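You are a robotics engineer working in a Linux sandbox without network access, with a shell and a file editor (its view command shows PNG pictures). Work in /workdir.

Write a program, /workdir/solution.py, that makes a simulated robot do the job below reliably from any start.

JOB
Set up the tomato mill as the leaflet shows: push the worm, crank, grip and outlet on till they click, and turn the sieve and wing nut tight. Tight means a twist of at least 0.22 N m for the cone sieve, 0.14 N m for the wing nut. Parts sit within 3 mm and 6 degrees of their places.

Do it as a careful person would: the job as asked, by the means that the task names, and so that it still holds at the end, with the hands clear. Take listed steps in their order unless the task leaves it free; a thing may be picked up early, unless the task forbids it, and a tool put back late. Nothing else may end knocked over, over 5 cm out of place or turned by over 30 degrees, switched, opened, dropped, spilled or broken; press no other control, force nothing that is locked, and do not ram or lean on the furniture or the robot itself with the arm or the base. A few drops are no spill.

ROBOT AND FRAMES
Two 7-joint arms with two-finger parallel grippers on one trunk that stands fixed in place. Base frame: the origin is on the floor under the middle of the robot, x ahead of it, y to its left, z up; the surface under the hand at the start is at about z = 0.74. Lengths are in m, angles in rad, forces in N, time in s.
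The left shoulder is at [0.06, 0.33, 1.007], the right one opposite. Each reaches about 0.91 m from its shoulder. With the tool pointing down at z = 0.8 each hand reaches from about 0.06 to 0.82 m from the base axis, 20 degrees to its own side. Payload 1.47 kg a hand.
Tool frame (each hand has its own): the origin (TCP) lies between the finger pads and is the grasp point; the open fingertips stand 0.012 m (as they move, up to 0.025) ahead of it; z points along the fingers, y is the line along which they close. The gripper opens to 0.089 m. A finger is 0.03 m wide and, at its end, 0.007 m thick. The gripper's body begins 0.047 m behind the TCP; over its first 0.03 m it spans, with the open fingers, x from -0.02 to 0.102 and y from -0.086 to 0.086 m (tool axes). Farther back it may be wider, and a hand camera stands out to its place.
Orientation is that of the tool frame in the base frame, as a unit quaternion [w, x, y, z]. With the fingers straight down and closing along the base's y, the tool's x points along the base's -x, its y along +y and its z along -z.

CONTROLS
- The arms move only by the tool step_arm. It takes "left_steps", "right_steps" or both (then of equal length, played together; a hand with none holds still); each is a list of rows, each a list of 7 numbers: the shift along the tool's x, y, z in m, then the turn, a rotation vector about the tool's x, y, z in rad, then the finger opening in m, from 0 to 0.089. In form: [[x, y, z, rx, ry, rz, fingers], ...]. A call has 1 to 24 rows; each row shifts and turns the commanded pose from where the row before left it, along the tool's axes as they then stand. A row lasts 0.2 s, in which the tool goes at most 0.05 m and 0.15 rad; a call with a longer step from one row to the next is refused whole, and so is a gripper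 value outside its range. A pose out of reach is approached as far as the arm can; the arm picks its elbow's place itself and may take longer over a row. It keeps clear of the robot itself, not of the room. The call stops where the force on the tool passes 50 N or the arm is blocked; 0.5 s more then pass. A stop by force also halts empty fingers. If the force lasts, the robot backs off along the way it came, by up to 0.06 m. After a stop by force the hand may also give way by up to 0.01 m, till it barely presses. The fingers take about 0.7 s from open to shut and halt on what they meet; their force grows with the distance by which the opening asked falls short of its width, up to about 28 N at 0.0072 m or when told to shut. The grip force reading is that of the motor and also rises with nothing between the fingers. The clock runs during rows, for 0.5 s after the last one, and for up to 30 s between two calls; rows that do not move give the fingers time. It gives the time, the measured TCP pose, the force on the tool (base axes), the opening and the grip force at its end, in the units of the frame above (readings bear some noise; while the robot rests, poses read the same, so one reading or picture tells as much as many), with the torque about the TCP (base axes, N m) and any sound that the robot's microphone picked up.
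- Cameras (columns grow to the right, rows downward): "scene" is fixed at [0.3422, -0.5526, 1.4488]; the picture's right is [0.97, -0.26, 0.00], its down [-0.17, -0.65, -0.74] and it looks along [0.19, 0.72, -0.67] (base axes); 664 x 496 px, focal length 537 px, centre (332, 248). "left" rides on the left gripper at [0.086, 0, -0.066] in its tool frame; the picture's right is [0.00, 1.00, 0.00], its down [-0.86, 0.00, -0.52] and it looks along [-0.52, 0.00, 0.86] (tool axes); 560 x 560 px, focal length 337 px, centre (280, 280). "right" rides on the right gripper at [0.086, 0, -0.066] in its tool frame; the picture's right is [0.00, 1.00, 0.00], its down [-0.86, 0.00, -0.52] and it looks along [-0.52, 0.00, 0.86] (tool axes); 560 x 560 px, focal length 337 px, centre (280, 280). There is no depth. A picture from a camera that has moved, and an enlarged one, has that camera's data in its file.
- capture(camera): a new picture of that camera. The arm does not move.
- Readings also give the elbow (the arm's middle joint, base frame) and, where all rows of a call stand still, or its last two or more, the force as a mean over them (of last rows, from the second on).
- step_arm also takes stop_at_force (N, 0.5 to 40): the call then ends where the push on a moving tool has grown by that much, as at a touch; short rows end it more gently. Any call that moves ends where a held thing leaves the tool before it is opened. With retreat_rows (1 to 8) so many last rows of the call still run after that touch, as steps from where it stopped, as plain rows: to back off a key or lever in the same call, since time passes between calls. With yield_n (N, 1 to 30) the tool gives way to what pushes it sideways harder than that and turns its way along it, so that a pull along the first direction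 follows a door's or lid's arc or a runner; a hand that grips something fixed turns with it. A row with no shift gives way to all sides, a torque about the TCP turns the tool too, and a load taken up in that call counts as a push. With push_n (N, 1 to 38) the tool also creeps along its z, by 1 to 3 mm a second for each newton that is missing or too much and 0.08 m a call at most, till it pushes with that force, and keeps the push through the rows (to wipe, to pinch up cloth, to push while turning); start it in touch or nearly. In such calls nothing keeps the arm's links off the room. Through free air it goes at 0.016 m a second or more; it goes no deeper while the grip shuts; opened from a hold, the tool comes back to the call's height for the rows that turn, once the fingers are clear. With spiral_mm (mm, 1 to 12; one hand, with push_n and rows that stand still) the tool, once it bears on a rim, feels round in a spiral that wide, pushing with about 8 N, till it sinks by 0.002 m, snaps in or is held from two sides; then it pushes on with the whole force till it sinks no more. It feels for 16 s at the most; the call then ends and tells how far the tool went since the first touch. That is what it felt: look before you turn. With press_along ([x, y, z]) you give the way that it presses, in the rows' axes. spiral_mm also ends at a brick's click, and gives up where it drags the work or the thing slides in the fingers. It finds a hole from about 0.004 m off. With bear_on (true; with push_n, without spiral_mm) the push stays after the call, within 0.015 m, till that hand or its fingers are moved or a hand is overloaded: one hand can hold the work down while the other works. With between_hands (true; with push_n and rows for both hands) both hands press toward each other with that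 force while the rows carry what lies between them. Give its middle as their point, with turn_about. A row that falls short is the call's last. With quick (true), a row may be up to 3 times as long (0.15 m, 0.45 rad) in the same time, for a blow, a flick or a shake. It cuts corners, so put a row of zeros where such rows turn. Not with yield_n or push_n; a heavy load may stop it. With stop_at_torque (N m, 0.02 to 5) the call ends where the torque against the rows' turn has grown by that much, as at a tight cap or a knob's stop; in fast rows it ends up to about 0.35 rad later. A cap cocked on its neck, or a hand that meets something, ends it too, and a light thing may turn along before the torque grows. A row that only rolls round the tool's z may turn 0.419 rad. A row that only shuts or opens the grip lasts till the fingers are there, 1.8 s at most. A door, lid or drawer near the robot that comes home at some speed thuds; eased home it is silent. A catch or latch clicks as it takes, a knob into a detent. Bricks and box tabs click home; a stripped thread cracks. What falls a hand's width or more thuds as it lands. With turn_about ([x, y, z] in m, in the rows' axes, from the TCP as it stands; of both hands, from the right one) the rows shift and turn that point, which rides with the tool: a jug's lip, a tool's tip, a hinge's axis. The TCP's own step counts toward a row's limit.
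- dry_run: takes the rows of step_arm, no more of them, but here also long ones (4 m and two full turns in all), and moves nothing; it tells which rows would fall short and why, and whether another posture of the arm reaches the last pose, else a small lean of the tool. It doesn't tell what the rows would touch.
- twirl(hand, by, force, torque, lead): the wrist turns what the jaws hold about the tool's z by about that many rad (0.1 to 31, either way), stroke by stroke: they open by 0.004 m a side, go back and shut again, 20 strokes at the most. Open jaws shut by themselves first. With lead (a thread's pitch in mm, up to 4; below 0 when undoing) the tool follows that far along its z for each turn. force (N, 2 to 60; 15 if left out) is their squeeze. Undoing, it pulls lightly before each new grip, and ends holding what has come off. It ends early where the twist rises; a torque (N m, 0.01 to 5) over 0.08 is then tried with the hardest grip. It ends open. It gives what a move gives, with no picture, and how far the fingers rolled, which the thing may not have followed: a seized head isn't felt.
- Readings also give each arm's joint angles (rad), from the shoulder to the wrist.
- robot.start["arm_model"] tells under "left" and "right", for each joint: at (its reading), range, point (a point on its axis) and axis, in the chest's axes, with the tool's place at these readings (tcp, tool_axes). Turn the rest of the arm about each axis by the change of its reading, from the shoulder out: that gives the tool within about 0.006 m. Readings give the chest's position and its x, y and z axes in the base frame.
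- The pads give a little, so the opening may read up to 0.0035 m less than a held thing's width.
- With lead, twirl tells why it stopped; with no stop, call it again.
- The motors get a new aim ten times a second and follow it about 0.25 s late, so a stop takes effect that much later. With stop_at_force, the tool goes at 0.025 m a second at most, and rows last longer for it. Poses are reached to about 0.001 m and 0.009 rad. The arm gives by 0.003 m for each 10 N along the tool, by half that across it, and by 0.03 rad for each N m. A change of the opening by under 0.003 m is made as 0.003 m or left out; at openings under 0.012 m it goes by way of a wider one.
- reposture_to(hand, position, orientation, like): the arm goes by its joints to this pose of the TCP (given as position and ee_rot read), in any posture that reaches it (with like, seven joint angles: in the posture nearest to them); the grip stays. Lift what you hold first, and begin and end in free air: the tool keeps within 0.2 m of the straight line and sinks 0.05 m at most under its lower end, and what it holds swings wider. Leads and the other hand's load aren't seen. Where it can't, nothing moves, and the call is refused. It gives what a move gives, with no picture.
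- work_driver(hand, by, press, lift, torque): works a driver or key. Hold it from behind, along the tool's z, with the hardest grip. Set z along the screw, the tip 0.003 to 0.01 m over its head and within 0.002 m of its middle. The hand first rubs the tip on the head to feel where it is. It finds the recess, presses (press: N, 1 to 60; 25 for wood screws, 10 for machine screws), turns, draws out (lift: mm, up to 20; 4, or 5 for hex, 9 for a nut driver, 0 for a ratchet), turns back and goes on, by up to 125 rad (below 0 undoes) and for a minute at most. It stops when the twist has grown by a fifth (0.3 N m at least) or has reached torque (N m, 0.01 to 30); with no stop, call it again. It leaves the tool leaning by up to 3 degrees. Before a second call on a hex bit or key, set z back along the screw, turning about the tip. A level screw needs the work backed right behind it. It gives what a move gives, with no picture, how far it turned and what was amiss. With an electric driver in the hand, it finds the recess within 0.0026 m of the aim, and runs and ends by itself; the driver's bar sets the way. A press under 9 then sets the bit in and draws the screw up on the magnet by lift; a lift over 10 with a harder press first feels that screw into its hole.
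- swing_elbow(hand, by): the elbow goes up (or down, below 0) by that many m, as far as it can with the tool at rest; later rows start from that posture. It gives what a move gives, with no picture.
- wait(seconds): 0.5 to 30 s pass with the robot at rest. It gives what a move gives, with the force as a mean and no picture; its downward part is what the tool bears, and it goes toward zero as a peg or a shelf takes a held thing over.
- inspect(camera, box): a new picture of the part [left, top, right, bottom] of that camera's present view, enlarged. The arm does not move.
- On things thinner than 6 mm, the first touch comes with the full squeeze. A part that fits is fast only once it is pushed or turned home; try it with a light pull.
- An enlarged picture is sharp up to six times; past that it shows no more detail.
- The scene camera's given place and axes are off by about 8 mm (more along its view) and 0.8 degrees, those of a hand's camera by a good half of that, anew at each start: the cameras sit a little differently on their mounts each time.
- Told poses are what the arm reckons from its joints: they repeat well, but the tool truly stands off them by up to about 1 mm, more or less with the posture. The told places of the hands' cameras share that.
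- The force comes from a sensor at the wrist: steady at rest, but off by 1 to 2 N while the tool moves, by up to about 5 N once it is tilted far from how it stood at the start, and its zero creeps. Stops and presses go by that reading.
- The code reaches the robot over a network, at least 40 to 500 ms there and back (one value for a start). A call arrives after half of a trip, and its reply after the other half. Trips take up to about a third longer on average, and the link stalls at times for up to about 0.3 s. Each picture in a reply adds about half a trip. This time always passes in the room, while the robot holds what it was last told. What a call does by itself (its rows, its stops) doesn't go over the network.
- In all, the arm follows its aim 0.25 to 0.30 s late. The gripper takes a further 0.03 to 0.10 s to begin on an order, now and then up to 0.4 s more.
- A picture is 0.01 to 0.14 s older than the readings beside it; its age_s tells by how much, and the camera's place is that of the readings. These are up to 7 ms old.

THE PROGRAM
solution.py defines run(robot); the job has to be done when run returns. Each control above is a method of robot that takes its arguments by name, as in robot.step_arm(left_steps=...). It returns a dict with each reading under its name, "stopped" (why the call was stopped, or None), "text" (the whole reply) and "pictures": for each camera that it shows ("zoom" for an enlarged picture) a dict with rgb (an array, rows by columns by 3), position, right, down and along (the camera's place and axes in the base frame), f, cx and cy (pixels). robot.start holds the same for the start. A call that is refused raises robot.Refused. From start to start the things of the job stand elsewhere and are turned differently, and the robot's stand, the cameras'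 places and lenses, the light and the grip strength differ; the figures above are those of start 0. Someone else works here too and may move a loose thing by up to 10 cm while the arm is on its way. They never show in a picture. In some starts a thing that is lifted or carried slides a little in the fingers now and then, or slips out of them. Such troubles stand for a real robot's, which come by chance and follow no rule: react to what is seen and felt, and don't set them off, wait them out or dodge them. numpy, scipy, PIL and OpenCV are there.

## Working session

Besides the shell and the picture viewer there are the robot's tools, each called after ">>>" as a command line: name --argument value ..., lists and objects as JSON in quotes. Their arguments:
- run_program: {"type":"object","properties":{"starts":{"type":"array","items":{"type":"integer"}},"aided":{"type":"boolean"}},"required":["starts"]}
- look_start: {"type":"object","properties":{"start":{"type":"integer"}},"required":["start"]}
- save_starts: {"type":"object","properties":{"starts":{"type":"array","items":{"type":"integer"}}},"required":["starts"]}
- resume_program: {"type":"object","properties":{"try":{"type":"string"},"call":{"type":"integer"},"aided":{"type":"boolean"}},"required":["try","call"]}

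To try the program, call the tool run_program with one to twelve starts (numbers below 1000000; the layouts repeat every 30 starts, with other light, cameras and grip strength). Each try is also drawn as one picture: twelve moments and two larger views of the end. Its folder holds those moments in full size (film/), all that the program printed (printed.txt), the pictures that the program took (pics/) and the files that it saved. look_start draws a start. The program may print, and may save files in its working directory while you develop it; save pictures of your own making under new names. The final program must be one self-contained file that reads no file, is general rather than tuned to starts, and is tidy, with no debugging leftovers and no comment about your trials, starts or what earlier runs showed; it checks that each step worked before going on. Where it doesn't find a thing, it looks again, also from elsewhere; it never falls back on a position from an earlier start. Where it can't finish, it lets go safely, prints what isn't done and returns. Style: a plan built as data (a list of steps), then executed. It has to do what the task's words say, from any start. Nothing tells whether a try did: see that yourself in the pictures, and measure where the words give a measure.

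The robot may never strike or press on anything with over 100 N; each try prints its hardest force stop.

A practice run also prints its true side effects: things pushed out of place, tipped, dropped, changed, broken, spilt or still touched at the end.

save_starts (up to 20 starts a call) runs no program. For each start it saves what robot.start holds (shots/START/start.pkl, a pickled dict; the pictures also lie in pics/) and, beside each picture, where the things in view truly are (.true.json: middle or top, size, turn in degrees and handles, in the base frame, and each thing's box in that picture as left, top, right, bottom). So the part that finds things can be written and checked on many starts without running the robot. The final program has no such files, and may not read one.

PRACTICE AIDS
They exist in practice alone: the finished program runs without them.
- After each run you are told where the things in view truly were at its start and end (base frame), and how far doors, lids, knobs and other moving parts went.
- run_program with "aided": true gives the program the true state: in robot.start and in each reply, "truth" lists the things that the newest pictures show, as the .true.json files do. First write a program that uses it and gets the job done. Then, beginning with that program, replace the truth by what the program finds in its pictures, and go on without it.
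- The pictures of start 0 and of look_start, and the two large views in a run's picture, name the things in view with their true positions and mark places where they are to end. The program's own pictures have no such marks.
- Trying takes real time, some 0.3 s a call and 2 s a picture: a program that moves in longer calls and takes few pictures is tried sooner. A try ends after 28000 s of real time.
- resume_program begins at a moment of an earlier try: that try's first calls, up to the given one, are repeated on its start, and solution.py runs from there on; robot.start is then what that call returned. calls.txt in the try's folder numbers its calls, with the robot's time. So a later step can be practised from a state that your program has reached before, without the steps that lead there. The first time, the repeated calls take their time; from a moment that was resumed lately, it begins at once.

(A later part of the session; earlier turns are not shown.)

```bash
cd /workdir && cat src/40_chain.py src/42_body.py src/44_room.py src/46_grasps.py
```

```text
# ---------------------------------------------------------------- kinematics

class Chain:
    """One arm's kinematics, worked out for many postures at a time."""

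    def __init__(self, model, chest):
        self.zero = np.array(model["at"])
        self.low, self.high = np.array(model["range"]).T
        self.points = apply(chest, model["point"])
        self.axes = unit(model["axis"]) @ chest[:3, :3].T
        self.tool = chest @ aimed(model["tcp"], model["tool_axes"][2], model["tool_axes"][0])
        self.cross = np.array([np.cross(np.eye(3), axis) for axis in self.axes])

    def links(self, q):
        """How each link has moved from the model's posture: postures by 7 by 4 by 4."""
        angle = (np.atleast_2d(q) - self.zero)[:, :, None, None]
        R = np.eye(3) + np.sin(angle) * self.cross + (1 - np.cos(angle)) * (self.cross @ self.cross)
        T = np.zeros(R.shape[:2] + (4, 4))
        T[..., :3, :3], T[..., 3, 3] = R, 1
        T[..., :3, 3] = self.points - (R @ self.points[:, :, None])[..., 0]
        for joint in range(1, 7):
            T[:, joint] = T[:, joint - 1] @ T[:, joint]
        return T

    def tcp(self, q):
        return self.links(q)[:, 6] @ self.tool

    def jacobian(self, q):
        T = self.links(q)
        tool = T[:, 6] @ self.tool
        axes = (T[..., :3, :3] @ self.axes[:, :, None])[..., 0]
        points = (T[..., :3, :3] @ self.points[:, :, None])[..., 0] + T[..., :3, 3]
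        columns = np.concatenate([np.cross(axes, tool[:, None, :3, 3] - points), 0.3 * axes], 2)
        return tool, columns.transpose(0, 2, 1)

    def solve(self, goal, q, rounds):
        """Draws postures toward their goals with the least motion; tells which got there."""
        q = np.array(np.atleast_2d(q), float)
        for left in range(rounds, -1, -1):
            tool, J = self.jacobian(q)
            spin = np.cross(tool[:, :3, :3], goal[..., :3, :3], axis=-2).sum(-1) / 2
            error = np.concatenate([goal[..., :3, 3] - tool[:, :3, 3], 0.3 * spin], 1)
            size = np.linalg.norm(error, axis=1)
            if not left or (size < 1e-5).all():
                return q, (size < 5e-4) & ((tool * goal)[:, :3, :3].sum((1, 2)) > 2)
            damping = (1e-6 + 0.05 * size ** 2)[:, None, None] * np.eye(6)
            Jt = J.transpose(0, 2, 1)
            step = (Jt @ np.linalg.solve(J @ Jt + damping, error[..., None]))[..., 0]
            q += step / np.maximum(1, np.abs(step).max(1, keepdims=True) / 0.6)

    def slack(self, q):
        """How far the postures are from the nearest end of a joint's range."""
        return np.minimum(q - self.low, self.high - q).min(-1)


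# The left arm as strings of balls: link, then (x, y, z, radius) in mm from the shoulder with all joints
# at zero. The right arm is its mirror image.
ARM_BALLS = (
    (0, ((0, 0, -220, 56), (0, 0, 0, 56))),
    (1, ((0, -70, 0, 52), (0, -92, 85, 40), (0, -5, 185, 52))),
    (2, ((0, 0, 205, 50), (52, 0, 293, 54))),
    (3, ((52, 40, 293, 48), (52, 88, 293, 48), (-25, 90, 370, 44), (-25, 0, 385, 46), (-25, 0, 470, 43))),
    (4, ((-25, 8, 490, 42), (-25, 88, 560, 30), (-25, 78, 635, 42))),
    (5, ((-25, 40, 635, 42), (-25, 0, 635, 44), (-101, 0, 632, 48), (-101, 0, 725, 39))),
)


def beads(knots):
    """Balls in m, strung closely through the given (x, y, z, radius) knots in mm."""
    knots = np.array(knots, float)
    runs = [np.linspace(a, b, int(np.linalg.norm((b - a)[:3]) / min(a[3], b[3])) + 1, endpoint=False)
            for a, b in zip(knots, knots[1:])]
    return np.concatenate(runs + [knots[-1:]]) * MM


@functools.lru_cache(maxsize=None)
def hand_balls(gap):
    """The gripper at an opening, with its camera, as balls in the tool's frame."""
    y, z = gap / 2 / MM, fingertip(gap) / MM
    knee = np.interp(gap, (0, 0.04, OPEN), (45, 62, 80)), np.interp(gap, (0, 0.04, OPEN), (-46, -52, -70))
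    strings = [((33, 0, -115, 7), (81, 0, -83, 7)), ((86, 0, -82, 21),)]
    for s in (1, -1):
        strings += [((x, s * (y + 3.5), z - 4, 4.2), (x, s * (y + 3.5), z - 38, 4.2)) for x in (-12, 12)]
        strings += [((-8, s * (y + 3.5), z - 4, 4), (8, s * (y + 3.5), z - 4, 4)),
                    ((0, s * (y + 7.5), z - 15, 7.5), (0, s * (y + 7.5), z - 40, 7.5)),
                    ((-7, s * (y + 12), z - 48, 10), (7, s * (y + 12), z - 48, 10)),
                    ((0, s * (y + 14), z - 52, 11), (0, s * knee[0], knee[1], 11), (0, s * 40, -90, 11)),
                    ((0, s * 32, -67, 24), (0, s * 24, -100, 32), (0, s * 16, -135, 36)),
                    ((0, s * 10, -67, 23),), ((0, s * 42, -160, 14),),
                    ((-40, s * 9, -89, 15), (-40, s * 9, -107, 15))]
    return np.concatenate([beads(knots) for knots in strings])


def spread_out(T, points):
    """The points carried by each of many poses."""
    return points @ np.swapaxes(T[..., :3, :3], -1, -2) + T[..., None, :3, 3]


def crowding(clearance, ample):
    """The cost of a clearance: none when it is ample, endless when nothing is left of it."""
    return np.where(clearance > 0, np.maximum(1 - clearance / ample, 0) ** 2, np.inf)


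class Arm(Chain):
    """An arm with its bulk, and a stock of postures over the counter from which to solve for others."""

    def __init__(self, hand, model, chest):
        super().__init__(model, chest)
        mirror = (1, 1 if hand == "left" else -1, 1)
        upright = self.links(np.zeros(7))[0]
        balls = [(link, apply(inverse(upright[link]), self.points[0] + ball[:3] * mirror), ball[3])
                 for link, knots in ARM_BALLS for ball in beads(knots)]
        self.outer = slice(sum(link == 0 for link, _, _ in balls) + 1, len(balls))
        balls += [(6, apply(self.tool, ball[:3]), ball[3]) for ball in hand_balls(OPEN) if ball[3] > 0.02]
        self.link, self.centres, self.radii = (np.array(column) for column in zip(*balls))
        self.pairs = np.nonzero(self.link[:, None] + 3 <= self.link)
        q = np.random.default_rng(0).uniform((-2.6, -1.7, -2.6, 0.3, -2.4, -0.6, 0), (2.6, 1.7, 2.6, 2.9, 2.4, 2.8, 0),
                                             (60000, 7))
        tool = self.tcp(q)
        x, y, z = tool[:, :3, 3].T
        useful = (x > 0.1) & (abs(y) < 0.8) & (z > TABLE - 0.05) & (z < TABLE + 0.5) & (tool[:, 2, 2] < 0.3)
        self.stock, self.stock_tools = q[useful], tool[useful]
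        self.index = cKDTree(self.key(self.stock_tools))

    @staticmethod
    def key(tool):
        return np.concatenate([tool[:, :3, 3] - 0.2 * tool[:, :3, 2], 0.25 * tool[:, :3, 2]], 1)

    def postures(self, goals, each=12):
        """Postures that reach the goals, and the number of the goal for each."""
        near = self.index.query(self.key(goals), each)[1].ravel()
        goal = np.repeat(np.arange(len(goals)), each)
        q, tool = self.stock[near], self.stock_tools[near]
        roll = np.arctan2(*[(tool[:, :3, k] * goals[goal, :3, 0]).sum(1) for k in (1, 0)])
        q[:, 6] = roll * np.sign(self.axes[6] @ self.tool[:3, 2])
        q, reached = self.solve(goals[goal], q, 8)
        q[:, ::2] = (q[:, ::2] + np.pi) % (2 * np.pi) - np.pi
        good = reached & (self.slack(q) > 0.1)
        return q[good], goal[good]

    def bulk(self, q):
        """The centres of the arm's balls in each posture."""
        T = self.links(q)[:, self.link]
        return (T[..., :3, :3] @ self.centres[:, :, None])[..., 0] + T[..., :3, 3]

    def clearance(self, q, room):
        """How far each posture's links are from the room and from each other."""
        centres = self.bulk(q)
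        first, second = self.pairs
        own = np.linalg.norm(centres[:, first] - centres[:, second], axis=2) - self.radii[first] - self.radii[second]
        return np.minimum(own.min(1), room.clearance(centres[:, self.outer], self.radii[self.outer]) - 0.005)

    def strain(self, q):
        """The cost of postures near a joint's end or near a stretched or folded arm."""
        J = self.jacobian(q)[1]
        agility = np.sqrt(np.maximum(np.linalg.eigvalsh(J @ J.transpose(0, 2, 1))[:, 0], 0))
        return crowding(self.slack(q) - 0.1, 0.35) + 2 * crowding(agility - 0.03, 0.06)


# ---------------------------------------------------------------- keeping clear

# What stands round the bolted mill, as boxes in mm in its frame.
SURROUNDINGS = MM * np.array([
    [(-2000, 480, -900), (2000, 900, 2000)],    # side wall
    [(390, -2000, -900), (900, 2000, 2000)],    # back wall
    [(-130, -350, -130), (100, -250, -105)],    # foot of the stave rack
    [(-121, -328, -130), (75, -260, -12)],      # its staves
    [(-260, -900, -130), (-160, -234, -95)],    # small parts of the grape press
    [(-125, -900, -130), (140, -410, -30)],     # its tray
    [(-30, -600, -130), (60, -500, 200)],       # its spindle
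    [(115, -900, -130), (330, -290, 140)],      # its leaflet
])
WORKTOP = MM * np.array([(-305, -240), (200, 470)])
FAR = 0.04


def bounds(points):
    return np.float32([points.min(0), points.max(0)])


class Room:
    """What one arm must keep clear of: counter, surroundings, things as (shape, pose), and balls."""

    def __init__(self, mill, floor, things, balls=()):
        self.mill, self.floor, self.balls = mill, floor, balls
        self.boxes = np.float32(SURROUNDINGS + mill[:3, 3])
        self.things = [(shape, inverse(T), bounds(apply(T, shape.corners))) for shape, T in things]

    def clearance(self, centres, radii, counter=True):
        """The least clearance in each row of balls, up to FAR. Large balls stand for rougher shapes."""
        radii = np.broadcast_to(np.float32(radii + 0.2 * np.maximum(radii - 0.008, 0)), centres.shape[:-1]).ravel()
        points = centres.reshape(-1, 3)
        columns = np.ascontiguousarray(points.T, np.float32)
        free = np.minimum(columns[2] - radii - (self.floor if counter else 0), FAR)

        def outside(box):
            return np.sqrt(sum(np.maximum(np.maximum(low - column, column - high), 0) ** 2
                               for column, low, high in zip(columns, *box))) - radii

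        for box in self.boxes:
            free = np.minimum(free, outside(box))
        for shape, to_shape, box in self.things:
            near = np.flatnonzero(outside(box) < free)
            free[near] = np.minimum(free[near], shape.distance(apply(to_shape, points[near])) - radii[near])
        if len(self.balls):
            near = np.flatnonzero(outside(bounds(self.balls[:, :3])) - 0.08 < free)
            distance = (cdist(points[near], self.balls[:, :3]) - self.balls[:, 3]).min(1)
            free[near] = np.minimum(free[near], distance - radii[near] - 0.015)
        return free.reshape(centres.shape[:-1]).min(-1, initial=FAR)

    def around(self, poses, balls, counter=True):
        """The clearance of balls carried by each pose."""
        return self.clearance(spread_out(poses, balls[:, :3]), balls[:, 3], counter)


def follow(arm, room, ways, now):
    """For each way (a row of tool poses) the cost of the best posture in which to begin it, and that posture."""
    costs, best = np.full(len(ways), np.inf), np.zeros((len(ways), 7))
    if not len(ways):
        return costs, best
    first, way = arm.postures(ways[:, 0])
    habit = 0.03 * ((first - now) ** 2) @ (0.5, 1, 0.5, 1, 1, 1, 0.3) + 0.02 * first ** 2 @ (1, 3, 1, 0, 2, 0, 0)
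    q, worst = first, np.zeros(len(first))
    for k in range(ways.shape[1]):
        q, reached = arm.solve(ways[way, k], q, 4)
        worst = np.maximum(worst, arm.strain(q) + 2 * crowding(arm.clearance(q, room), 0.035))
        alive = reached & np.isfinite(worst)
        first, way, habit, q, worst = (values[alive] for values in (first, way, habit, q, worst))
    order = np.argsort(-(habit + worst))
    costs[way[order]], best[way[order]] = (habit + worst)[order], first[order]
    return costs, best


def route(arm, room, start, goal, balls, laden):
    """Postures through which the joints can go straight from start to goal; None if there are none.

    The balls ride with the tool. A laden hand stays low and over the counter where it can.
    """
    rng = np.random.default_rng(1)
    ends = np.array([start, goal])
    end_tools = arm.tcp(ends)

    def clearance(q):
        return np.stack([arm.clearance(q, room) + 0.01, room.around(arm.tcp(q), balls)], 1)

    at_ends = np.minimum(clearance(ends) - 0.001, 0.7 * clearance(ends))

    def free(q):
        away = np.linalg.norm(q[:, None] - ends, axis=2)[..., None]
        return (clearance(q) > np.minimum(0.02, (at_ends + 0.02 * np.maximum(away - 0.05, 0)).min(1))).all(1)

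    def toll(q):
        x, _, z = (arm.tcp(q)[:, :3, 3] - room.mill[:3, 3]).T
        risk = 20 * np.maximum(WORKTOP[0, 0] + 0.05 - x, 0) + 6 * np.maximum(z - 0.05, 0)
        return np.mean(risk if laden else 6 * np.maximum(0.05 - z, 0))

    for count in (60, 240, 700):
        base = rng.choice([0, 1, 0.5, 0.3, 0.7], count, p=[0.3, 0.3, 0.2, 0.1, 0.1])[:, None] * (goal - start) + start
        size = rng.uniform(0.2, 1 + count / 400, (count, 1))
        tools = arm.tcp(base)
        tools[:, :3, 3] += size * (rng.normal((-0.03, 0, 0.1), 0.07, (count, 3)) - 0.05 * tools[:, :3, 2])
        nodes = arm.solve(tools, base, 6)[0] + size * rng.normal(0, 0.05 + count / 2500, (count, 7))
        nodes = np.concatenate([ends, nodes[(arm.slack(nodes) > 0.15) & np.isfinite(arm.strain(nodes)) & free(nodes)]])
        lengths = np.linalg.norm((nodes[:, None] - nodes) * (0.7, 1, 0.7, 1, 0.7, 0.7, 0.3), axis=2) + 0.3
        checked = set()
        while len(checked) < 2 * count:
            total, before = dijkstra(lengths, indices=0, return_predecessors=True)
            if not np.isfinite(total[1]):
                break
            path = [1]
            while path[-1]:
                path.append(before[path[-1]])
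            untried = [leg for leg in zip(path, path[1:]) if frozenset(leg) not in checked]
            if not untried:
                return nodes[path[-2::-1]]
            a, b = untried[0]
            checked.add(frozenset((a, b)))
            q = np.linspace(nodes[a], nodes[b], int(lengths[a, b] / 0.04))[1:-1]
            clear = free(q[::5]).all() and free(q).all()
            lengths[a, b] = lengths[b, a] = lengths[a, b] * (1 + toll(q)) if clear else np.inf
    return None


# ---------------------------------------------------------------- grasps

@dataclass(eq=False)
class Grasp:
    tool: np.ndarray    # the tool's pose in the part's frame
    width: float
    cost: float

    @property
    def opening(self):
        return min(self.width + 0.016, OPEN)


def pinches(width, low, high, tilts, floor=-1000, past=None, frame=np.eye(4), cost=0.0):
    """Grasps that close along a frame's y on its z axis between low and high (mm).

    The tool leans from that axis by each of the tilts (degrees), with its camera on either side. The
    fingers stay above floor, and reach no farther than past beyond the axis.
    """
    tip = fingertip(width * MM) / MM
    pad = np.array([(x, 0, tip - z) for x in np.linspace(-14, 14, 15) for z in np.linspace(1.5, 22.5, 15)])
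    corners = np.array([(x, 0, tip - z) for x in (-12, 12) for z in (4, 36)])
    grasps = []
    for tilt in np.radians(tilts):
        T = turn(Y * (np.pi + tilt))
        spots = apply(T, pad)
        rise = max((low + high) / 2 - spots[:, 2].mean(), floor + 4 - apply(T, corners)[:, 2].min())
        touching = spots[(spots[:, 2] + rise > low) & (spots[:, 2] + rise < high)]
        aside = -touching[:, 0].mean()
        if past is not None:
            aside = max(aside, 4 - past - apply(T, corners)[:, 0].min())
        T = frame @ shift(aside * MM, 0, rise * MM) @ T
        grasps += [Grasp(T @ turn(Z * roll), width * MM, cost) for roll in (0, np.pi)]
    return grasps


def rim(x, y, outward):
    """The frame for pinching a wall that stands at (x, y) in mm."""
    return aimed((x * MM, y * MM, 0), Z, np.cross(outward, Z))


def degrees(first, last, step=15):
    return np.arange(first, last + 1, step)


ALONG_ARM = aimed((0, 0, 0.012), X, Y)
GRASPS = {
    WORM: pinches(40, 97, 127, [90], past=12),
    BUSH: pinches(28, 0, 10, degrees(0, 50, 10), floor=1.8),
    CRANK: (pinches(8, 35, 60, np.r_[degrees(-135, -45), degrees(45, 135)], past=10.3, frame=ALONG_ARM)
            + pinches(25, 0, 20, degrees(-90, 45), floor=2)),
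    NUT: pinches(19.4, 0, 14.5, degrees(-50, 50, 10), floor=3),
    GRIP: pinches(25, 31, 51, degrees(0, 90)) + pinches(25, 31, 51, degrees(45, 105), past=10.3, cost=0.1),
    SIEVE: pinches(44, 30, 55, degrees(30, 105), floor=30),
    OUTLET: pinches(42, 20, 38, degrees(0, 135)),
    HOPPER: pinches(5, 58, 76, degrees(-30, 30), floor=59, frame=rim(0, 59, Y)),
    PUSHER: pinches(28, 91, 107, degrees(0, 90)) + pinches(28, 91, 107, degrees(45, 90), past=11.5, cost=0.1),
    DISH: [grasp for frame in (rim(40, 22, X), rim(40, -22, X), rim(0, 55, Y))
           for grasp in pinches(4, 14, 36, degrees(-60, 60), floor=10, frame=frame)],
    CUP: pinches(56, 30, 46, degrees(0, 75)) + pinches(7, 28, 46, degrees(-30, 30), frame=rim(0, 24, Y), cost=0.7),
}


def spins(part, count=24):
    """The moves about its own axis that leave a part as it was."""
    count = part.sides or count
    return np.array([turn(Z * 2 * np.pi * k / count) for k in range(count)])
```

```bash
cd /workdir && cat src/50_rig.py src/55_bench.py src/60_look.py src/70_carry.py
```

```text
# ---------------------------------------------------------------- the robot

class Setback(Exception):
    """Something did not go as planned; the step may be tried again."""


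class Rig:
    """The robot's controls in terms of poses, with the newest readings."""

    def __init__(self, robot):
        self.robot, self.readings = robot, dict(robot.start)
        chest = pose(robot.start["chest position"], np.array(robot.start["chest axes"]).T)
        self.arms = {hand: Arm(hand, robot.start["arm_model"][hand], chest) for hand in HANDS}
        self.eyes = {hand: Eye(robot.start["pictures"][hand]) for hand in HANDS}
        self.asked = dict.fromkeys(HANDS, OPEN)
        self.trim = dict.fromkeys(HANDS, np.eye(4))

    def call(self, control, **arguments):
        try:
            reply = getattr(self.robot, control)(**arguments)
        except self.robot.Refused as refusal:
            raise Setback(f"{control} was refused: {refusal}") from None
        self.readings.update(reply)
        return reply

    def joints(self, hand):
        return np.array(self.readings[hand + "_joint angles"])

    def gap(self, hand):
        return round(float(np.clip(self.readings[hand + "_finger_gap"], 0, OPEN)), 4)

    def force(self, hand):
        return np.array(self.readings[hand + "_contact_force"])

    def torque(self, hand):
        return np.array(self.readings[hand + "_wrist_torque"])

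    def tool(self, hand):
        rotation = Rotation.from_quat(np.roll(self.readings[hand + "_ee_rot"], -1)).as_matrix()
        return self.trim[hand] @ pose(self.readings[hand + "_position"], rotation)

    def rest(self):
        return self.call("wait", seconds=0.5)

    def rows(self, hand, steps, **options):
        rows = [[*map(float, step), float(self.asked[hand])] for step in steps]
        return self.call("step_arm", **{hand + "_steps": rows}, **options)

    def glide(self, hand, *goals, pace=0.02, spin=0.1, **options):
        """Moves the tool straight through the goals, by pace (m) and spin (rad) a row at most."""
        poses = [self.tool(hand)]
        for goal in goals:
            poses += between(poses[-1], goal, pace, spin)
        steps = [untwist(inverse(a) @ b) for a, b in zip(poses, poses[1:])]
        for first in range(0, len(steps), 24):
            reply = self.rows(hand, steps[first:first + 24], **options)
            if reply["stopped"]:
                break
        return reply

    def grip(self, hand, opening):
        self.asked[hand] = min(max(opening, 0.0), OPEN)
        return self.rows(hand, [np.zeros(6)])

    def swing(self, hand, q):
        """Goes straight by the joints to a posture, in legs over which the tool's path bends little."""
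        arm, now = self.arms[hand], self.joints(hand)
        places = arm.tcp(np.linspace(now, q, 21))[:, :3, 3]
        bend = np.linalg.norm(places - np.linspace(places[0], places[-1], 21), axis=1).max()
        if bend > 0.15 or places[:, 2].min() < places[[0, -1], 2].min() - 0.035:
            reply = self.swing(hand, (now + q) / 2)
            return reply if reply["stopped"] else self.swing(hand, q)
        goal = arm.tcp(q)[0]
        quaternion = np.roll(Rotation.from_matrix(goal[:3, :3]).as_quat(), 1)
        return self.call("reposture_to", hand=hand, position=(goal[:3, 3] - self.eyes[hand].offset).tolist(),
                         orientation=quaternion.tolist(), like=q.tolist())

    def picture(self, hand, point=None, radius=None):
        """The hand camera's whole view, or the part of it round a point; None if the point is out of view."""
        eye = self.eyes[hand]
        if point is None:
            picture = self.call("capture", camera=hand)["pictures"][hand]
        else:
            x, y, z = apply(inverse(self.tool(hand) @ eye.mount), point)
            middle = np.array([x, y]) / max(z, 0.01) * eye.f + eye.centre
            half = int(np.clip(radius / max(z, 0.01) * eye.f, eye.size / 12, eye.size / 2))
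            if (np.abs(middle - eye.size / 2) > (eye.size + half) / 2).any():
                return None
            left, top = np.clip(middle - half, 0, eye.size - 2 * half).astype(int).tolist()
            reply = self.call("inspect", camera=hand, box=[left, top, left + 2 * half, top + 2 * half])
            picture = reply["pictures"]["zoom"]
        view = View(picture, eye, self.gap(hand))
        self.trim[hand] = view.tool @ inverse(self.tool(hand)) @ self.trim[hand]
        return view


# ---------------------------------------------------------------- the bench: what stands where

def other(hand):
    return HANDS[1 - HANDS.index(hand)]


def load_balls(part, T):
    """A part as small balls, in the frame in which T gives its pose."""
    points = apply(T, part.shape.skin[::len(part.shape.skin) // 250 + 1])
    return np.c_[points, np.full(len(points), 0.002)]


def viewpoints(target, distance, azimuths, elevations):
    """Camera poses that look at the target from the given directions (degrees), rolled every way."""
    poses = []
    for azimuth, elevation in np.radians(list(itertools.product(azimuths, elevations))):
        out = np.array([np.cos(azimuth) * np.cos(elevation), np.sin(azimuth) * np.cos(elevation), np.sin(elevation)])
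        level = aimed(target + distance * out, -out, (-np.sin(azimuth), np.cos(azimuth), 0))
        poses += [level @ turn(Z * roll) for roll in np.radians(degrees(0, 330, 30))]
    return np.array(poses)


class Bench:
    """Knows where the mill and its parts are, and moves the arms among them."""

    def __init__(self, rig):
        self.rig = rig
        self.mill = None
        self.floor = TABLE + 0.12    # the arms stay above this until the parts are found
        self.fixtures = []      # (shape, pose) of the mill, the leaflet and the worm's rest
        self.poses = {}         # of the parts that no hand holds
        self.held = {}          # for a hand, its part and the part's pose in the tool's frame
        self.mounted = []

    def things(self, *but):
        return self.fixtures + [(part.shape, T) for part, T in self.poses.items() if part not in but]

    def carried(self, hand):
        """The hand with its load, as balls in the tool's frame."""
        balls = hand_balls(self.rig.gap(hand))
        return np.concatenate([balls, load_balls(*self.held[hand])]) if hand in self.held else balls

    def room(self, things, beside=None):
        """The room with the given things in it, and with the arm of the hand named by beside."""
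        if beside is None:
            return Room(self.mill, self.floor, things)
        arm, hand = self.rig.arms[beside], self.carried(beside)[::2]
        balls = np.concatenate([np.c_[arm.bulk(self.rig.joints(beside))[0], arm.radii],
                                np.c_[apply(self.rig.tool(beside), hand[:, :3]), hand[:, 3]]])
        return Room(self.mill, self.floor, things, balls)

    def travel(self, hand, q, make_way=True):
        """Takes an arm to a posture. The other arm is parked first if it is in the way."""
        rig, arm = self.rig, self.rig.arms[hand]
        if make_way and self.in_the_way(hand, np.linspace(rig.joints(hand), q, 8)[1:]):
            self.park(other(hand))
        path = route(arm, self.room(self.things(), other(hand)), rig.joints(hand), q, self.carried(hand),
                     hand in self.held)
        if path is None:
            raise Setback(f"the {hand} arm finds no free way")
        for posture in path:
            reply = rig.swing(hand, posture)
            if reply["stopped"]:
                raise Setback(f"the {hand} arm stopped on its way: {reply['stopped']}")
        rig.rest()

    def in_the_way(self, hand, q):
        """Whether the other arm is near this one in any of the postures."""
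        arm, second = self.rig.arms[hand], self.rig.arms[other(hand)]
        bulk = np.concatenate([*arm.bulk(q), arm.tcp(q)[:, :3, 3]])
        beside = np.concatenate([*second.bulk(self.rig.joints(other(hand))), [self.rig.tool(other(hand))[:3, 3]]])
        return cdist(bulk, beside).min() < 0.2

    def park(self, hand):
        side = 1 if hand == "left" else -1
        y = min(0.4 * side, self.mill[1, 3] + 0.33)
        poses = [aimed((x, y, z), (lean, 0, -1), (np.cos(roll), np.sin(roll), 0)) for x in (0.27, 0.32)
                 for z in (1.1, 1.16) for lean in (0, 0.3) for roll in np.radians(degrees(0, 315, 45))]
        self.go_to_any(hand, np.array(poses), make_way=False)

    def go_to_any(self, hand, tools, costs=0.0, make_way=True):
        """Takes the hand to the handiest of the tool poses; gives that pose's number."""
        room = self.room(self.things(), None if make_way else other(hand))
        costs = costs + crowding(room.around(tools, self.carried(hand)) - 0.015, 0.025)
        fitting = np.flatnonzero(np.isfinite(costs))
        reach, q = follow(self.rig.arms[hand], room, tools[fitting, None], self.rig.joints(hand))
        if not np.isfinite(reach).any():
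            raise Setback(f"the {hand} hand cannot get where it is needed")
        best = np.argmin(costs[fitting] + reach)
        self.travel(hand, q[best], make_way)
        return fitting[best]

    def look_from(self, hand, cameras, costs=0.0, make_way=True):
        return self.go_to_any(hand, cameras @ inverse(self.rig.eyes[hand].mount), costs, make_way)


# ---------------------------------------------------------------- looking

SURE = 0.42     # the score from which a close picture counts as showing a part


class Lookout(Bench):
    """Finds the mill and the parts with the hand cameras."""

    def survey(self):
        rig = self.rig
        views = [View(rig.readings["pictures"][hand], rig.eyes[hand], rig.gap(hand)) for hand in HANDS]
        self.find_mill(views)
        close = []
        for hand, azimuths in (("right", (255, 185)), ("left", (105, 175))):
            for azimuth in azimuths:
                cameras = viewpoints(self.mill[:3, 3], 0.26, (azimuth - 10, azimuth + 10), (45, 55))
                rolled = cameras[:, :3, 0] @ rig.tool(hand)[:3, 1]
                self.look_from(hand, cameras, np.abs(rolled))
                close += [rig.picture(hand), rig.picture(hand, self.mill[:3, 3], 0.075)]
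        views = [self.overview(hand, -0.09, y) for hand, y in zip(HANDS, (0.27, -0.08))]
        self.mill = calibrate(list(rig.eyes.values()), close + views, self.mill, (4, 2, 1, 0.7))
        self.fixtures[0] = MILL, self.mill
        hunches = [self.spot(part, views + close[::4], HANDS, usual=True) for part in PARTS]
        for part, hunch in zip(PARTS, hunches):
            if part not in self.poses:
                self.search(part, hunch)
        worm = self.poses[WORM]
        self.fixtures.append((WORM_REST, aimed((*apply(worm, 0.1055 * Z)[:2], TABLE), Z, worm[:3, 2])))
        self.floor = TABLE

    def find_mill(self, views):
        """Finds the mill and its leaflet. If the pictures don't show the mill, the hands turn for others."""
        rig = self.rig
        for _ in range(4):
            fits = [settle(views, MILL, guess, (0.01, 0.01, 0.001, 1e-4, 1e-4, 0.01), (12, 8, 6, 4, 3, 2), play=0.005)
                    for view in views
                    for guess in sweep([Chart(view, ())], MILL, [shift(z=TABLE + AXIS_HEIGHT)],
                                       ((0.35, -0.4), (0.9, 0.6)), count=2)]
            mill, support = max(fits, key=lambda entry: entry[1], default=(None, 0))
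            if support > 0.32:
                break
            for hand in HANDS:
                rig.glide(hand, rig.tool(hand) @ turn(0.5 * Z * np.sign(rig.joints(hand)[6])))
            views = [rig.picture(hand) for hand in HANDS]
        else:
            raise Setback("the mill is nowhere to be seen")
        self.mill = calibrate(list(rig.eyes.values()), views, mill, (14, 10, 7, 5, 3, 2, 1))
        self.fixtures = [(MILL, self.mill)]
        guesses = sweep([Chart(view, self.fixtures) for view in views], LEAFLET,
                        [shift(z=TABLE) @ turn(Z * yaw) for yaw in np.arange(-0.15, 0.16, 0.015)],
                        self.mill[:2, 3] + ((0.07, -0.1), (0.24, 0.25)), count=6)
        fits = [settle(views, LEAFLET, guess, (0.01, 0.01, 0.001, 1e-4, 0.01, 0.05), (10, 6, 4, 2), self.fixtures)
                for guess in guesses]
        self.fixtures += [(LEAFLET, T) for T, _ in sorted(fits, key=lambda entry: -entry[1])[:1]]

    def overview(self, hand, x, y, make_way=True):
        """A picture of the counter from high above a place, given in the mill's frame."""
        self.look_from(hand, viewpoints(apply(self.mill, (x, y, -AXIS_HEIGHT)), 0.42, (180,), (70, 80, 90)),
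                       np.repeat((0.4, 0.1, 0), 12), make_way)
        return self.rig.picture(hand)

    def close_look(self, hand, part, guess):
        """Fits a resting part in an enlarged picture; gives its score and pose."""
        view = self.rig.picture(hand, apply(guess, part.shape.middle), part.shape.radius + 0.015)
        if view is None:
            return 0.0, guess
        return examine([view], part, guess, self.things(part), (4, 2.5, 1.5, 1, 0.7))

    def spot(self, part, views, hands, usual):
        """Seeks the part in pictures, and notes it if one of the hands confirms it; gives its likeliest place."""
        found = candidates(views, part, self.things(part), self.mill[:2, 3] + WORKTOP, usual)
        for score, guess in found:
            for hand in sorted(hands, key=lambda hand: apart(self.rig.tool(hand), guess)[0]) * bool(score > 0.2):
                close_score, T = self.close_look(hand, part, guess)
                if close_score > SURE:
                    self.poses[part] = T
                    return T[:3, 3]
        return found[0][1][:3, 3] if found else None

    def search(self, part, near=None):
        """Looks for a part from several places, first near the given point."""
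        self.poses.pop(part, None)
        places = [(-0.15, -0.08), (-0.15, 0.25), (0.06, -0.1), (0.06, 0.2), (-0.2, 0.08), (0.0, 0.35)]
        if near is not None:
            x, y, _ = apply(inverse(self.mill), near)
            first = np.clip((x, y), (-0.2, -0.15), (0.04, 0.33))
            places = [first] + sorted(places, key=lambda place: np.linalg.norm(place - first))
        for x, y in places:
            hand = "left" if self.mill[1, 3] + y > 0.1 else "right"
            try:
                view = self.overview(hand, x, y)
            except Setback:
                continue
            for usual in (True, False):
                self.spot(part, [view], [hand], usual)
                if part in self.poses:
                    return
        raise Setback(f"the {part.name} is nowhere to be seen")


# ---------------------------------------------------------------- picking and carrying

HOVER = 0.06    # the hand comes to a part, and leaves it, straight over this distance
LIFT = 0.04
AHEAD = 0.012   # a part is lined up this far before it meets its place


def staged(tools, *steps):
    """Ways made of a list of tool poses, each with every step of the form (move in the room, move of the tool)."""
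    return np.stack([outer @ tools @ inner for outer, inner in steps], 1)


def backed(*distances):
    return [(np.eye(4), shift(z=-distance)) for distance in distances]


def drawn(direction, *distances):
    return [(pose(direction * distance), np.eye(4)) for distance in distances]


class Carrier(Lookout):
    """Picks parts up and carries them."""

    def rate(self, hand, ways, balls, without=()):
        """The cost of each way for a hand made of the given balls, and the posture in which to begin it."""
        known = self.fixtures[::2] + [(part.shape, self.poses[part]) for part in self.mounted if part not in without]
        loose = self.things(*without, *self.mounted)[1:2] + self.things(*without, *self.mounted)[3:]
        costs = (0.5 * crowding(self.room(known).around(ways, balls).min(1) - 0.0005, 0.012)
                 + 2 * crowding(self.room(loose).around(ways, balls, counter=False).min(1) - 0.003, 0.02))
        q, free = np.zeros((len(ways), 7)), np.isfinite(costs)
        reach, q[free] = follow(self.rig.arms[hand], self.room(self.things(*without)), ways[free], self.rig.joints(hand))
        costs[free] += reach
        return costs, q

    def picking(self, hand, part, T, grasp, without=()):
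        """The handiest way to take the part at T with a grasp: cost, posture, the tool's pose in T."""
        holds = spins(part) @ grasp.tool
        ways = staged(T @ holds, *backed(HOVER, HOVER / 2, 0), *drawn(Z, LIFT))
        costs, q = self.rate(hand, ways, hand_balls(grasp.opening), (part, *without))
        best = np.argmin(costs)
        return costs[best], q[best], holds[best]

    def placing(self, hand, part, goal, travel, grasp, without=()):
        """The handiest way to slide the part to a goal: cost, posture, the part's pose at the goal."""
        goals = goal @ spins(part)
        ways = staged(goals @ grasp.tool, *drawn(goal[:3, 2], travel + AHEAD, travel / 2), *backed(0, HOVER / 2, HOVER))
        costs, q = self.rate(hand, ways, hand_balls(grasp.opening), (part, *without))
        best = np.argmin(costs)
        return costs[best], q[best], goals[best]

    def look_at_load(self, hand):
        """Measures how the part sits in the fingers; gives the share of its edges that bear that out."""
        rig, (part, T) = self.rig, self.held[hand]
        view = rig.picture(hand, apply(rig.tool(hand) @ T, part.shape.middle), part.shape.radius + 0.008)
        to_camera = inverse(view.eye.mount)
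        sight = Sight(view, part.shape, lambda x: to_camera @ twist(x) @ T, view.cover())
        x, support = fit([sight], (0.002, 0.0005, 0.002, 0.02, 0.1, 0.02), (4, 2.5, 1.5, 1, 0.6))
        self.held[hand] = part, twist(x) @ T
        return support


Fitter = Carrier
```

```bash
cd /workdir && cat devtail.py x0.py e3.py off.py ed.py dv.py; cat e2.py
```

```text
# ======== development harness
import sys,pickle,time,traceback,types
from PIL import Image
NC=[0]; T00=time.time()
def P(*a): print(f'[{NC[0]:3d}]',*a)
_call=Rig.call
def _logged(self,control,**kw):
    t=time.time()
    try: r=_call(self,control,**kw)
    except Setback as e: NC[0]+=1; P('REFUSED',e); raise
    NC[0]+=1
    if VERB and control not in('capture','inspect'):
        h=kw.get('hand') or next((h for h in HANDS if h+'_steps' in kw),None) or getattr(self,'_h','left'); self._h=h
        o={k:v for k,v in kw.items() if k not in('hand','position','orientation','like','left_steps','right_steps')}
        extra=''
        if 'like' in kw: extra='dq %.2f'%np.abs(self.joints(h)-kw['like']).max()
        snd=[l for l in r['text'].split('\n') if not l.startswith(('t:','left_','right_','chest','truth'))]
        print(f'    {NC[0]} t={r["t"]} {control} {h[0]} {o or ""} p={(self.tool(h)[:3,3]-ORG)*1000} F={self.force(h)} M={self.torque(h)} g={self.gap(h)*1000:.1f}/{r[h+"_gripper_force"]} {extra} {"STOP" if r["stopped"] else ""} {" | ".join(snd)[:700]}')
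    return r
Rig.call=_logged
_pic=Rig.picture; META=[]
def _pic2(self,hand,*a,**k):
    v=_pic(self,hand,*a,**k)
    if v is not None:
        META.append(dict(n=NC[0],hand=hand,eye=dict(v.eye.__dict__),gap=v.gap,told=v.told,f=v.f,centre=v.centre)); pickle.dump(META,open('meta.pkl','wb')); self.last=v
    return v
Rig.picture=_pic2
VERB=True; ORG=np.zeros(3)
def draw(v,shape,T,im=None,things=(),n=400):
    im=v.rgb.copy() if im is None else im
    s=Sight(v,shape,lambda x:inverse(v.camera)@T,v.cover(things),n); _,px,n,c=s.trace(0); su=s.support(0)
    for p,k in zip(px,su): cv2.circle(im,tuple(np.round(p*16).astype(int).tolist()),10,(0,255,0) if k>0.4 else (0,80,255),-1,cv2.LINE_AA,4)
    return im
def saveim(im,name): Image.fromarray(im).save(f'{NC[0]:03d}_{name}.jpg',quality=88)
BYNAME={p.name:p for p in PARTS}
def snapshot(b,tag):
    shapes={id(v):k for k,v in globals().items() if isinstance(v,Shape)}
    r=b.rig
    pickle.dump(dict(n=NC[0],start=START[0],eyes={h:e.__dict__ for h,e in r.eyes.items()},asked=r.asked,trim=r.trim,readings={k:v for k,v in r.readings.items() if k!='pictures'},mill=b.mill,fixtures=[(shapes[id(s)],T) for s,T in b.fixtures],poses={p.name:T for p,T in b.poses.items()},held={h:(v[0].name,)+tuple(v[1:]) for h,v in b.held.items()},mounted=[p.name for p in getattr(b,'mounted',[])]),open(f'state_{NC[0]}.pkl','wb')); P('SNAPSHOT',tag,f'real {time.time()-T00:.0f}s cpu {time.process_time():.0f}s')
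START=[None]
def begin(robot,state=None,cls=None):
    sys.stdout=open('log.txt','w',buffering=1); np.set_printoptions(precision=2,suppress=True,linewidth=220)
    cls=cls or globals().get('Fitter',Lookout)
    if state is None:
        START[0]={k:v for k,v in robot.start.items()}; return cls(Rig(robot))
    S=pickle.load(open(state,'rb')); START[0]=S['start']; NC[0]=S['n']
    rig=Rig(types.SimpleNamespace(start=S['start'])); rig.robot=robot; [rig.eyes[h].__dict__.update(S['eyes'][h]) for h in HANDS]; rig.asked,rig.trim=S['asked'],S['trim']; rig.readings=S['readings']
    b=cls(rig); b.mill=S['mill']; b.fixtures=[(globals()[k],T) for k,T in S['fixtures']]; b.poses={BYNAME[k]:T for k,T in S['poses'].items()}; b.held={h:(BYNAME[v[0]],)+v[1:] for h,v in S['held'].items()}; b.mounted=[BYNAME[k] for k in S['mounted']]
    ORG[:]=b.mill[:3,3]; b.floor=TABLE
    return b
def rel(b,T,ref=np.eye(4)):
    R=b.mill@ref; return np.r_[(b.mill[:3,:3].T@(T[:3,3]-R[:3,3]))*1000,np.degrees(Rotation.from_matrix(T[:3,:3]@R[:3,:3].T).as_rotvec())]
_cl=Lookout.close_look
def _cl2(self,hand,part,guess):
    s,T=_cl(self,hand,part,guess); r=self.rig
    P('close_look',hand,part.name,round(float(s),2),(apply(T,part.shape.middle))*1000,'moved',np.array(apart(T,guess))*(1000,57.3))
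    if 'zoom' in r.readings['pictures']: saveim(draw(View(r.readings['pictures']['zoom'],r.eyes[hand],r.gap(hand)),part.shape,T,things=self.things(part)),'look_'+part.name.replace(' ',''))
    return s,T
Lookout.close_look=_cl2
def truth(b,name):
    for t in (b.rig.readings.get('truth') or {}).get('things',[]) if isinstance(b.rig.readings.get('truth'),dict) else b.rig.readings.get('truth') or []:
        if t['name'].endswith(name): P('TRUTH',t['name'],(np.array(t['centre'])-ORG)*1000,'yaw',t['yaw'],'tilt',t['tilt'],{k:v for k,v in t.items() if k not in('name','centre','size','yaw','tilt','foot_top_z','box')})
def shot(b,hand,name,point=None,radius=None):
    v=b.rig.picture(hand,point,radius)
    if v is not None: saveim(v.rgb,name)
    return v
def scene(b,name,p=(0,0,0),r=0.12):
    c=START[0]['pictures']['scene']; d=apply(b.mill,p)-c['position']; z=d@c['along']; u,v=c['cx']+c['f']*(d@c['right'])/z,c['cy']+c['f']*(d@c['down'])/z; h=r*c['f']/z
    saveim(b.rig.call('inspect',camera='scene',box=[int(u-h),int(v-h*.75),int(u+h),int(v+h*.75)])['pictures']['zoom']['rgb'],name); META.append(None)
_ll=Carrier.look_at_load
def _ll2(self,hand,*a,**k):
    part,T0=self.held[hand]; s=_ll(self,hand,*a,**k); v=self.rig.last
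    if hand in self.held:
        T=self.held[hand][1]; P('load',part.name,s,'change in tool',untwist(T@inverse(T0))*np.repeat((1000,57.3),3),'middle',(apply(v.tool@T,part.shape.middle)-ORG)*1000)
        saveim(draw(v,part.shape,v.tool@T),'load_'+part.name.replace(' ','')); truth(self,part.name)
    return s
Carrier.look_at_load=_ll2
def choose(b,part,hands=HANDS,goal=None,travel=None,grasps=None):
    goal=b.mill@part.seat if goal is None else goal; out=[]; t=time.process_time()
    for hand in hands:
        for k,g in enumerate(grasps or GRASPS[part]):
            c2,q2,G=b.placing(hand,part,goal,part.travel if travel is None else travel,g)
            c1,q1,hold=b.picking(hand,part,b.poses[part],g)
            if 0: P(part.name,hand,k,'tilt %.0f'%np.degrees(np.arctan2(-g.tool[0,2],-g.tool[2,2])),'%.2f %.2f'%(c1,c2))
            out.append((c1+c2+g.cost,hand,g,q1,hold,q2,G))
    o=min(out,key=lambda e:e[0]); P('best',o[0],o[1],(grasps or GRASPS[part]).index(o[2]),'cpu',time.process_time()-t); assert np.isfinite(o[0]); return o[1:]
def xpick(b,part,hand,g,q1,hold):
    r=b.rig; b.travel(hand,q1); s,T=b.close_look(hand,part,b.poses[part]); b.poses[part]=T
    r.grip(hand,g.opening); tool=T@hold
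    r.glide(hand,tool@shift(z=-HOVER)); r.glide(hand,tool,stop_at_force=6); shot(b,hand,'pregrasp'); T0=inverse(r.tool(hand))@T
    r.grip(hand,0); r.rest(); r.glide(hand,shift(z=LIFT)@r.tool(hand),pace=.008); r.rest()
    del b.poses[part]; b.held[hand]=part,inverse(hold); b.look_at_load(hand)
def xready(b,part,hand,g,hold,q2,G):
    b.travel(hand,q2); b.look_at_load(hand)
    return G@g.tool@inverse(hold)
def creep(b,hand,d,step,n,fmax,**o):
    r=b.rig; F0=r.force(hand)
    for k in range(n):
        rep=r.rows(hand,[np.r_[r.tool(hand)[:3,:3].T@d*step,0,0,0],np.zeros(6),np.zeros(6)],**o)
        if np.linalg.norm(r.force(hand)-F0)>fmax or rep['stopped']: break
def tr(b,hand,name):
    b.rig.picture(hand); truth(b,name)
def mv(b,hand,d,n=1,still=0,**o):
    r=b.rig; P('mv',np.array(d)); return r.rows(hand,[np.r_[r.tool(hand)[:3,:3].T@np.array(d)*MM/n,0,0,0]]*n+[np.zeros(6)]*still,**o)
def still(b,hand,n,along=None,**o):
    r=b.rig
    if along is not None: o['press_along']=np.round(r.tool(hand)[:3,:3].T@along,4).tolist()
    return r.rows(hand,[np.zeros(6)]*n,**o)
def where(b,hand,G):
    e=untwist(inverse(G)@b.rig.tool(hand)@b.held[hand][1]); P('at',e[:3]*1000,np.degrees(e[3:])); return e
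def goto(b,hand,G,z,**o): 
    rep=b.rig.glide(hand,G@shift(z=z)@inverse(b.held[hand][1]),**o); where(b,hand,G); return rep
def xrelease(b,hand,part,G,opening,tag):
    r=b.rig; r.grip(hand,opening); r.glide(hand,r.tool(hand)@shift(z=-HOVER)); r.rest(); b.held.pop(hand); b.poses[part]=G; b.mounted.append(part)
    v=r.picture(hand,apply(G,part.shape.middle),part.shape.radius+.02); T,s=settle([v],part.shape,G,(.002,.003,.002,.02,.1,.02),(3,2,1,.6),b.things(part)); P('seated',s,rel(b,T,part.seat)); saveim(draw(v,part.shape,T,things=b.things(part)),'seated')
    truth(b,part.name); snapshot(b,tag)
def resume(robot,run,n,call=None):
    import glob
    b=begin(robot,glob.glob(f'/workdir/runs/{run:03d}*/state_{n}.pkl')[0])
    if call: NC[0]=call; b.rig.readings.update(robot.start)
    return b,b.rig
def xslide(b,h,G,part,tol=.002):
    r=b.rig
    goto(b,h,G,part.travel+.01); goto(b,h,G,part.travel+.004); r.rest(); b.look_at_load(h); snapshot(b,'ready')
    for k in range(3):
        rep=goto(b,h,G,-.008,stop_at_force=4,pace=.004)
        if where(b,h,G)[2]<tol: break
        still(b,h,2,-G[:3,2],push_n=6,spiral_mm=3)
        if where(b,h,G)[2]<tol: break
    b.look_at_load(h); snapshot(b,'slid')
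def xclick(b,h,G):
    for f in (6,9,12,15,18,21,24,27):
        rep=still(b,h,6,-G[:3,2],push_n=f,yield_n=2); where(b,h,G)
        if 'heard' in rep['text']: break
    b.look_at_load(h)
def presses(top,gap,tilts=(35,45,55)):
    out=[]
    for tilt in np.radians(tilts):
        T=turn(Y*(np.pi+tilt)); c=apply(T,[(x,0,fingertip(gap)-.00455) for x in(-.012,.012)]); c=c[np.argmin(c[:,2])]
        out+=[Grasp(pose(Z*(top+.004)-c)@T@turn(Z*roll),gap-.016,0) for roll in (0,np.pi)]
    return out
def xpress(b,part,T,top,gap):
    r=b.rig; o=[]
    for h in HANDS:
        for g in presses(top,gap):
            ways=staged(T@spins(BUSH)@g.tool,*drawn(T[:3,2],.03,0)); c,q=b.rate(h,ways,hand_balls(gap),(part,WORM)); k=np.argmin(c); o.append((c[k],h,q[k],ways[k,1]))
    c,h,q,tool=min(o,key=lambda e:e[0]); P('press',c,h,tool[:3,2]); assert np.isfinite(c)
    r.grip(h,gap); b.travel(h,q); r.glide(h,pose(T[:3,2]*.02)@tool); shot(b,h,'press',apply(r.tool(h),(0,0,.02)),.04); r.glide(h,pose(-T[:3,2]*.01)@tool,stop_at_force=4,pace=.004)
    for f in (6,9,12,15,18,21,24,27,30):
        rep=still(b,h,6,-T[:3,2],push_n=f,yield_n=2)
        if 'heard' in rep['text']: break
    shot(b,h,'press',apply(r.tool(h),(0,0,.02)),.04); still(b,h,10,-T[:3,2],push_n=1,yield_n=2); mv(b,h,T[:3,2]*30,4); r.rest(); tr(b,h,part.name)
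def run(robot):
    b,r=resume(robot,18,201); part=CRANK; G=b.mill@part.seat
    xpress(b,part,G@shift(z=.005),.02,.011); snapshot(b,'crank on')
import os; os.environ['OMP_NUM_THREADS']='1'
from dev import *
load(globals(),'[0-8]')
exec(open('/workdir/devtail.py').read()); exec(open('/workdir/x0.py').read())
from mont import marr
def state(run,n):
    so=sys.stdout; cwd=os.getcwd(); os.chdir('/tmp'); b=begin(None,glob.glob(f'/workdir/runs/{run:03d}*/state_{n}.pkl')[0]); sys.stdout=so; os.chdir(cwd); return b
def sub(f,*pairs):
    f='/workdir/'+f; s=open(f).read()
    for a,b in zip(pairs[::2],pairs[1::2]):
        assert s.count(a)==1,(f,s.count(a),a)
        s=s.replace(a,b)
    open(f,'w').write(s)
def span(f,a,b,new):
    f='/workdir/'+f; s=open(f).read(); i=s.index(a); j=s.index(b,i+1) if b else len(s)
    open(f,'w').write(s[:i]+new+s[j:])
from dev import *
load(globals(),'00','10','2','3')
from mont import *
np.set_printoptions(precision=3,suppress=True,linewidth=200)
def draw(v,shape,T,im,things=(),n=300):
    s=Sight(v,shape,lambda x:inverse(v.camera)@T,v.cover(things),n); _,px,n,c=s.trace(0); su=s.support(0)
    for p,k in zip(px,su): cv2.circle(im,tuple(np.round(p*16).astype(int).tolist()),10,(0,255,0) if k>0.4 else (0,80,255),-1,cv2.LINE_AA,4)
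    return im
NAMES={'white worm':'worm','brass bush':'bush','mill crank':'crank','wing nut':'wing nut','crank grip':'grip','cone sieve':'sieve','skin outlet':'outlet','red hopper':'hopper','beech pusher':'pusher','sauce dish':'dish','skin cup':'cup'}
def truth(i):
    out={}
    for f in glob.glob(f'/workdir/shots/{i}/pics/*.true.json'):
        for t in json.load(open(f))['things']: out[NAMES.get(t['name'],t['name'])]=t
    return out
def pic(f):
    d=json.load(open(f[:-4]+'.json')); d['rgb']=np.array(Image.open(f).convert('RGB')); return d
def mkeye(d):
    e=Eye.__new__(Eye); e.__dict__.update(d); return e
def rundir(r): return sorted(glob.glob(f'/workdir/runs/{int(r):03d}*'))[-1]
def runviews(r,only=None):
    d=rundir(r); fs=[f for f in sorted(glob.glob(d+'/pics/*.png'),key=lambda f:int(os.path.basename(f).split('_')[0])) if '/000_' not in f]
    M=pickle.load(open(d+'/meta.pkl','rb')); fs=fs[-len(M):]
    return {m['n']:View(pic(f),mkeye(m['eye']),m['gap']) for m,f in zip(M,fs) if m and (only is None or m['n'] in only)}
def run(robot):
    b=begin(robot); b.survey(); P(untwist(b.mill)*1000,[(untwist(inverse(CAMERA)@e.mount)*1000,e.offset*1000) for e in b.rig.eyes.values()]); snapshot(b,'surveyed')
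```

```bash
cd /workdir && ls runs/021_start0 runs/021_start0/film; cat runs/021_start0/printed.txt | tail -30; ls v | head -80
```

```text
runs/021_start0:
207_press.jpg
216_press.jpg
calls.txt
film
film.png
log.txt
meta.pkl
pics
printed.txt
solution.py
state_220.pkl

runs/021_start0/film:
00_338s.png
01_338s.png
02_338s.png
03_356s.png
04_356s.png
05_356s.png
06_356s.png
07_356s.png
08_356s.png
09_367s.png
10_367s.png
11_367s.png
above.npy
m1.png
m2.png
```

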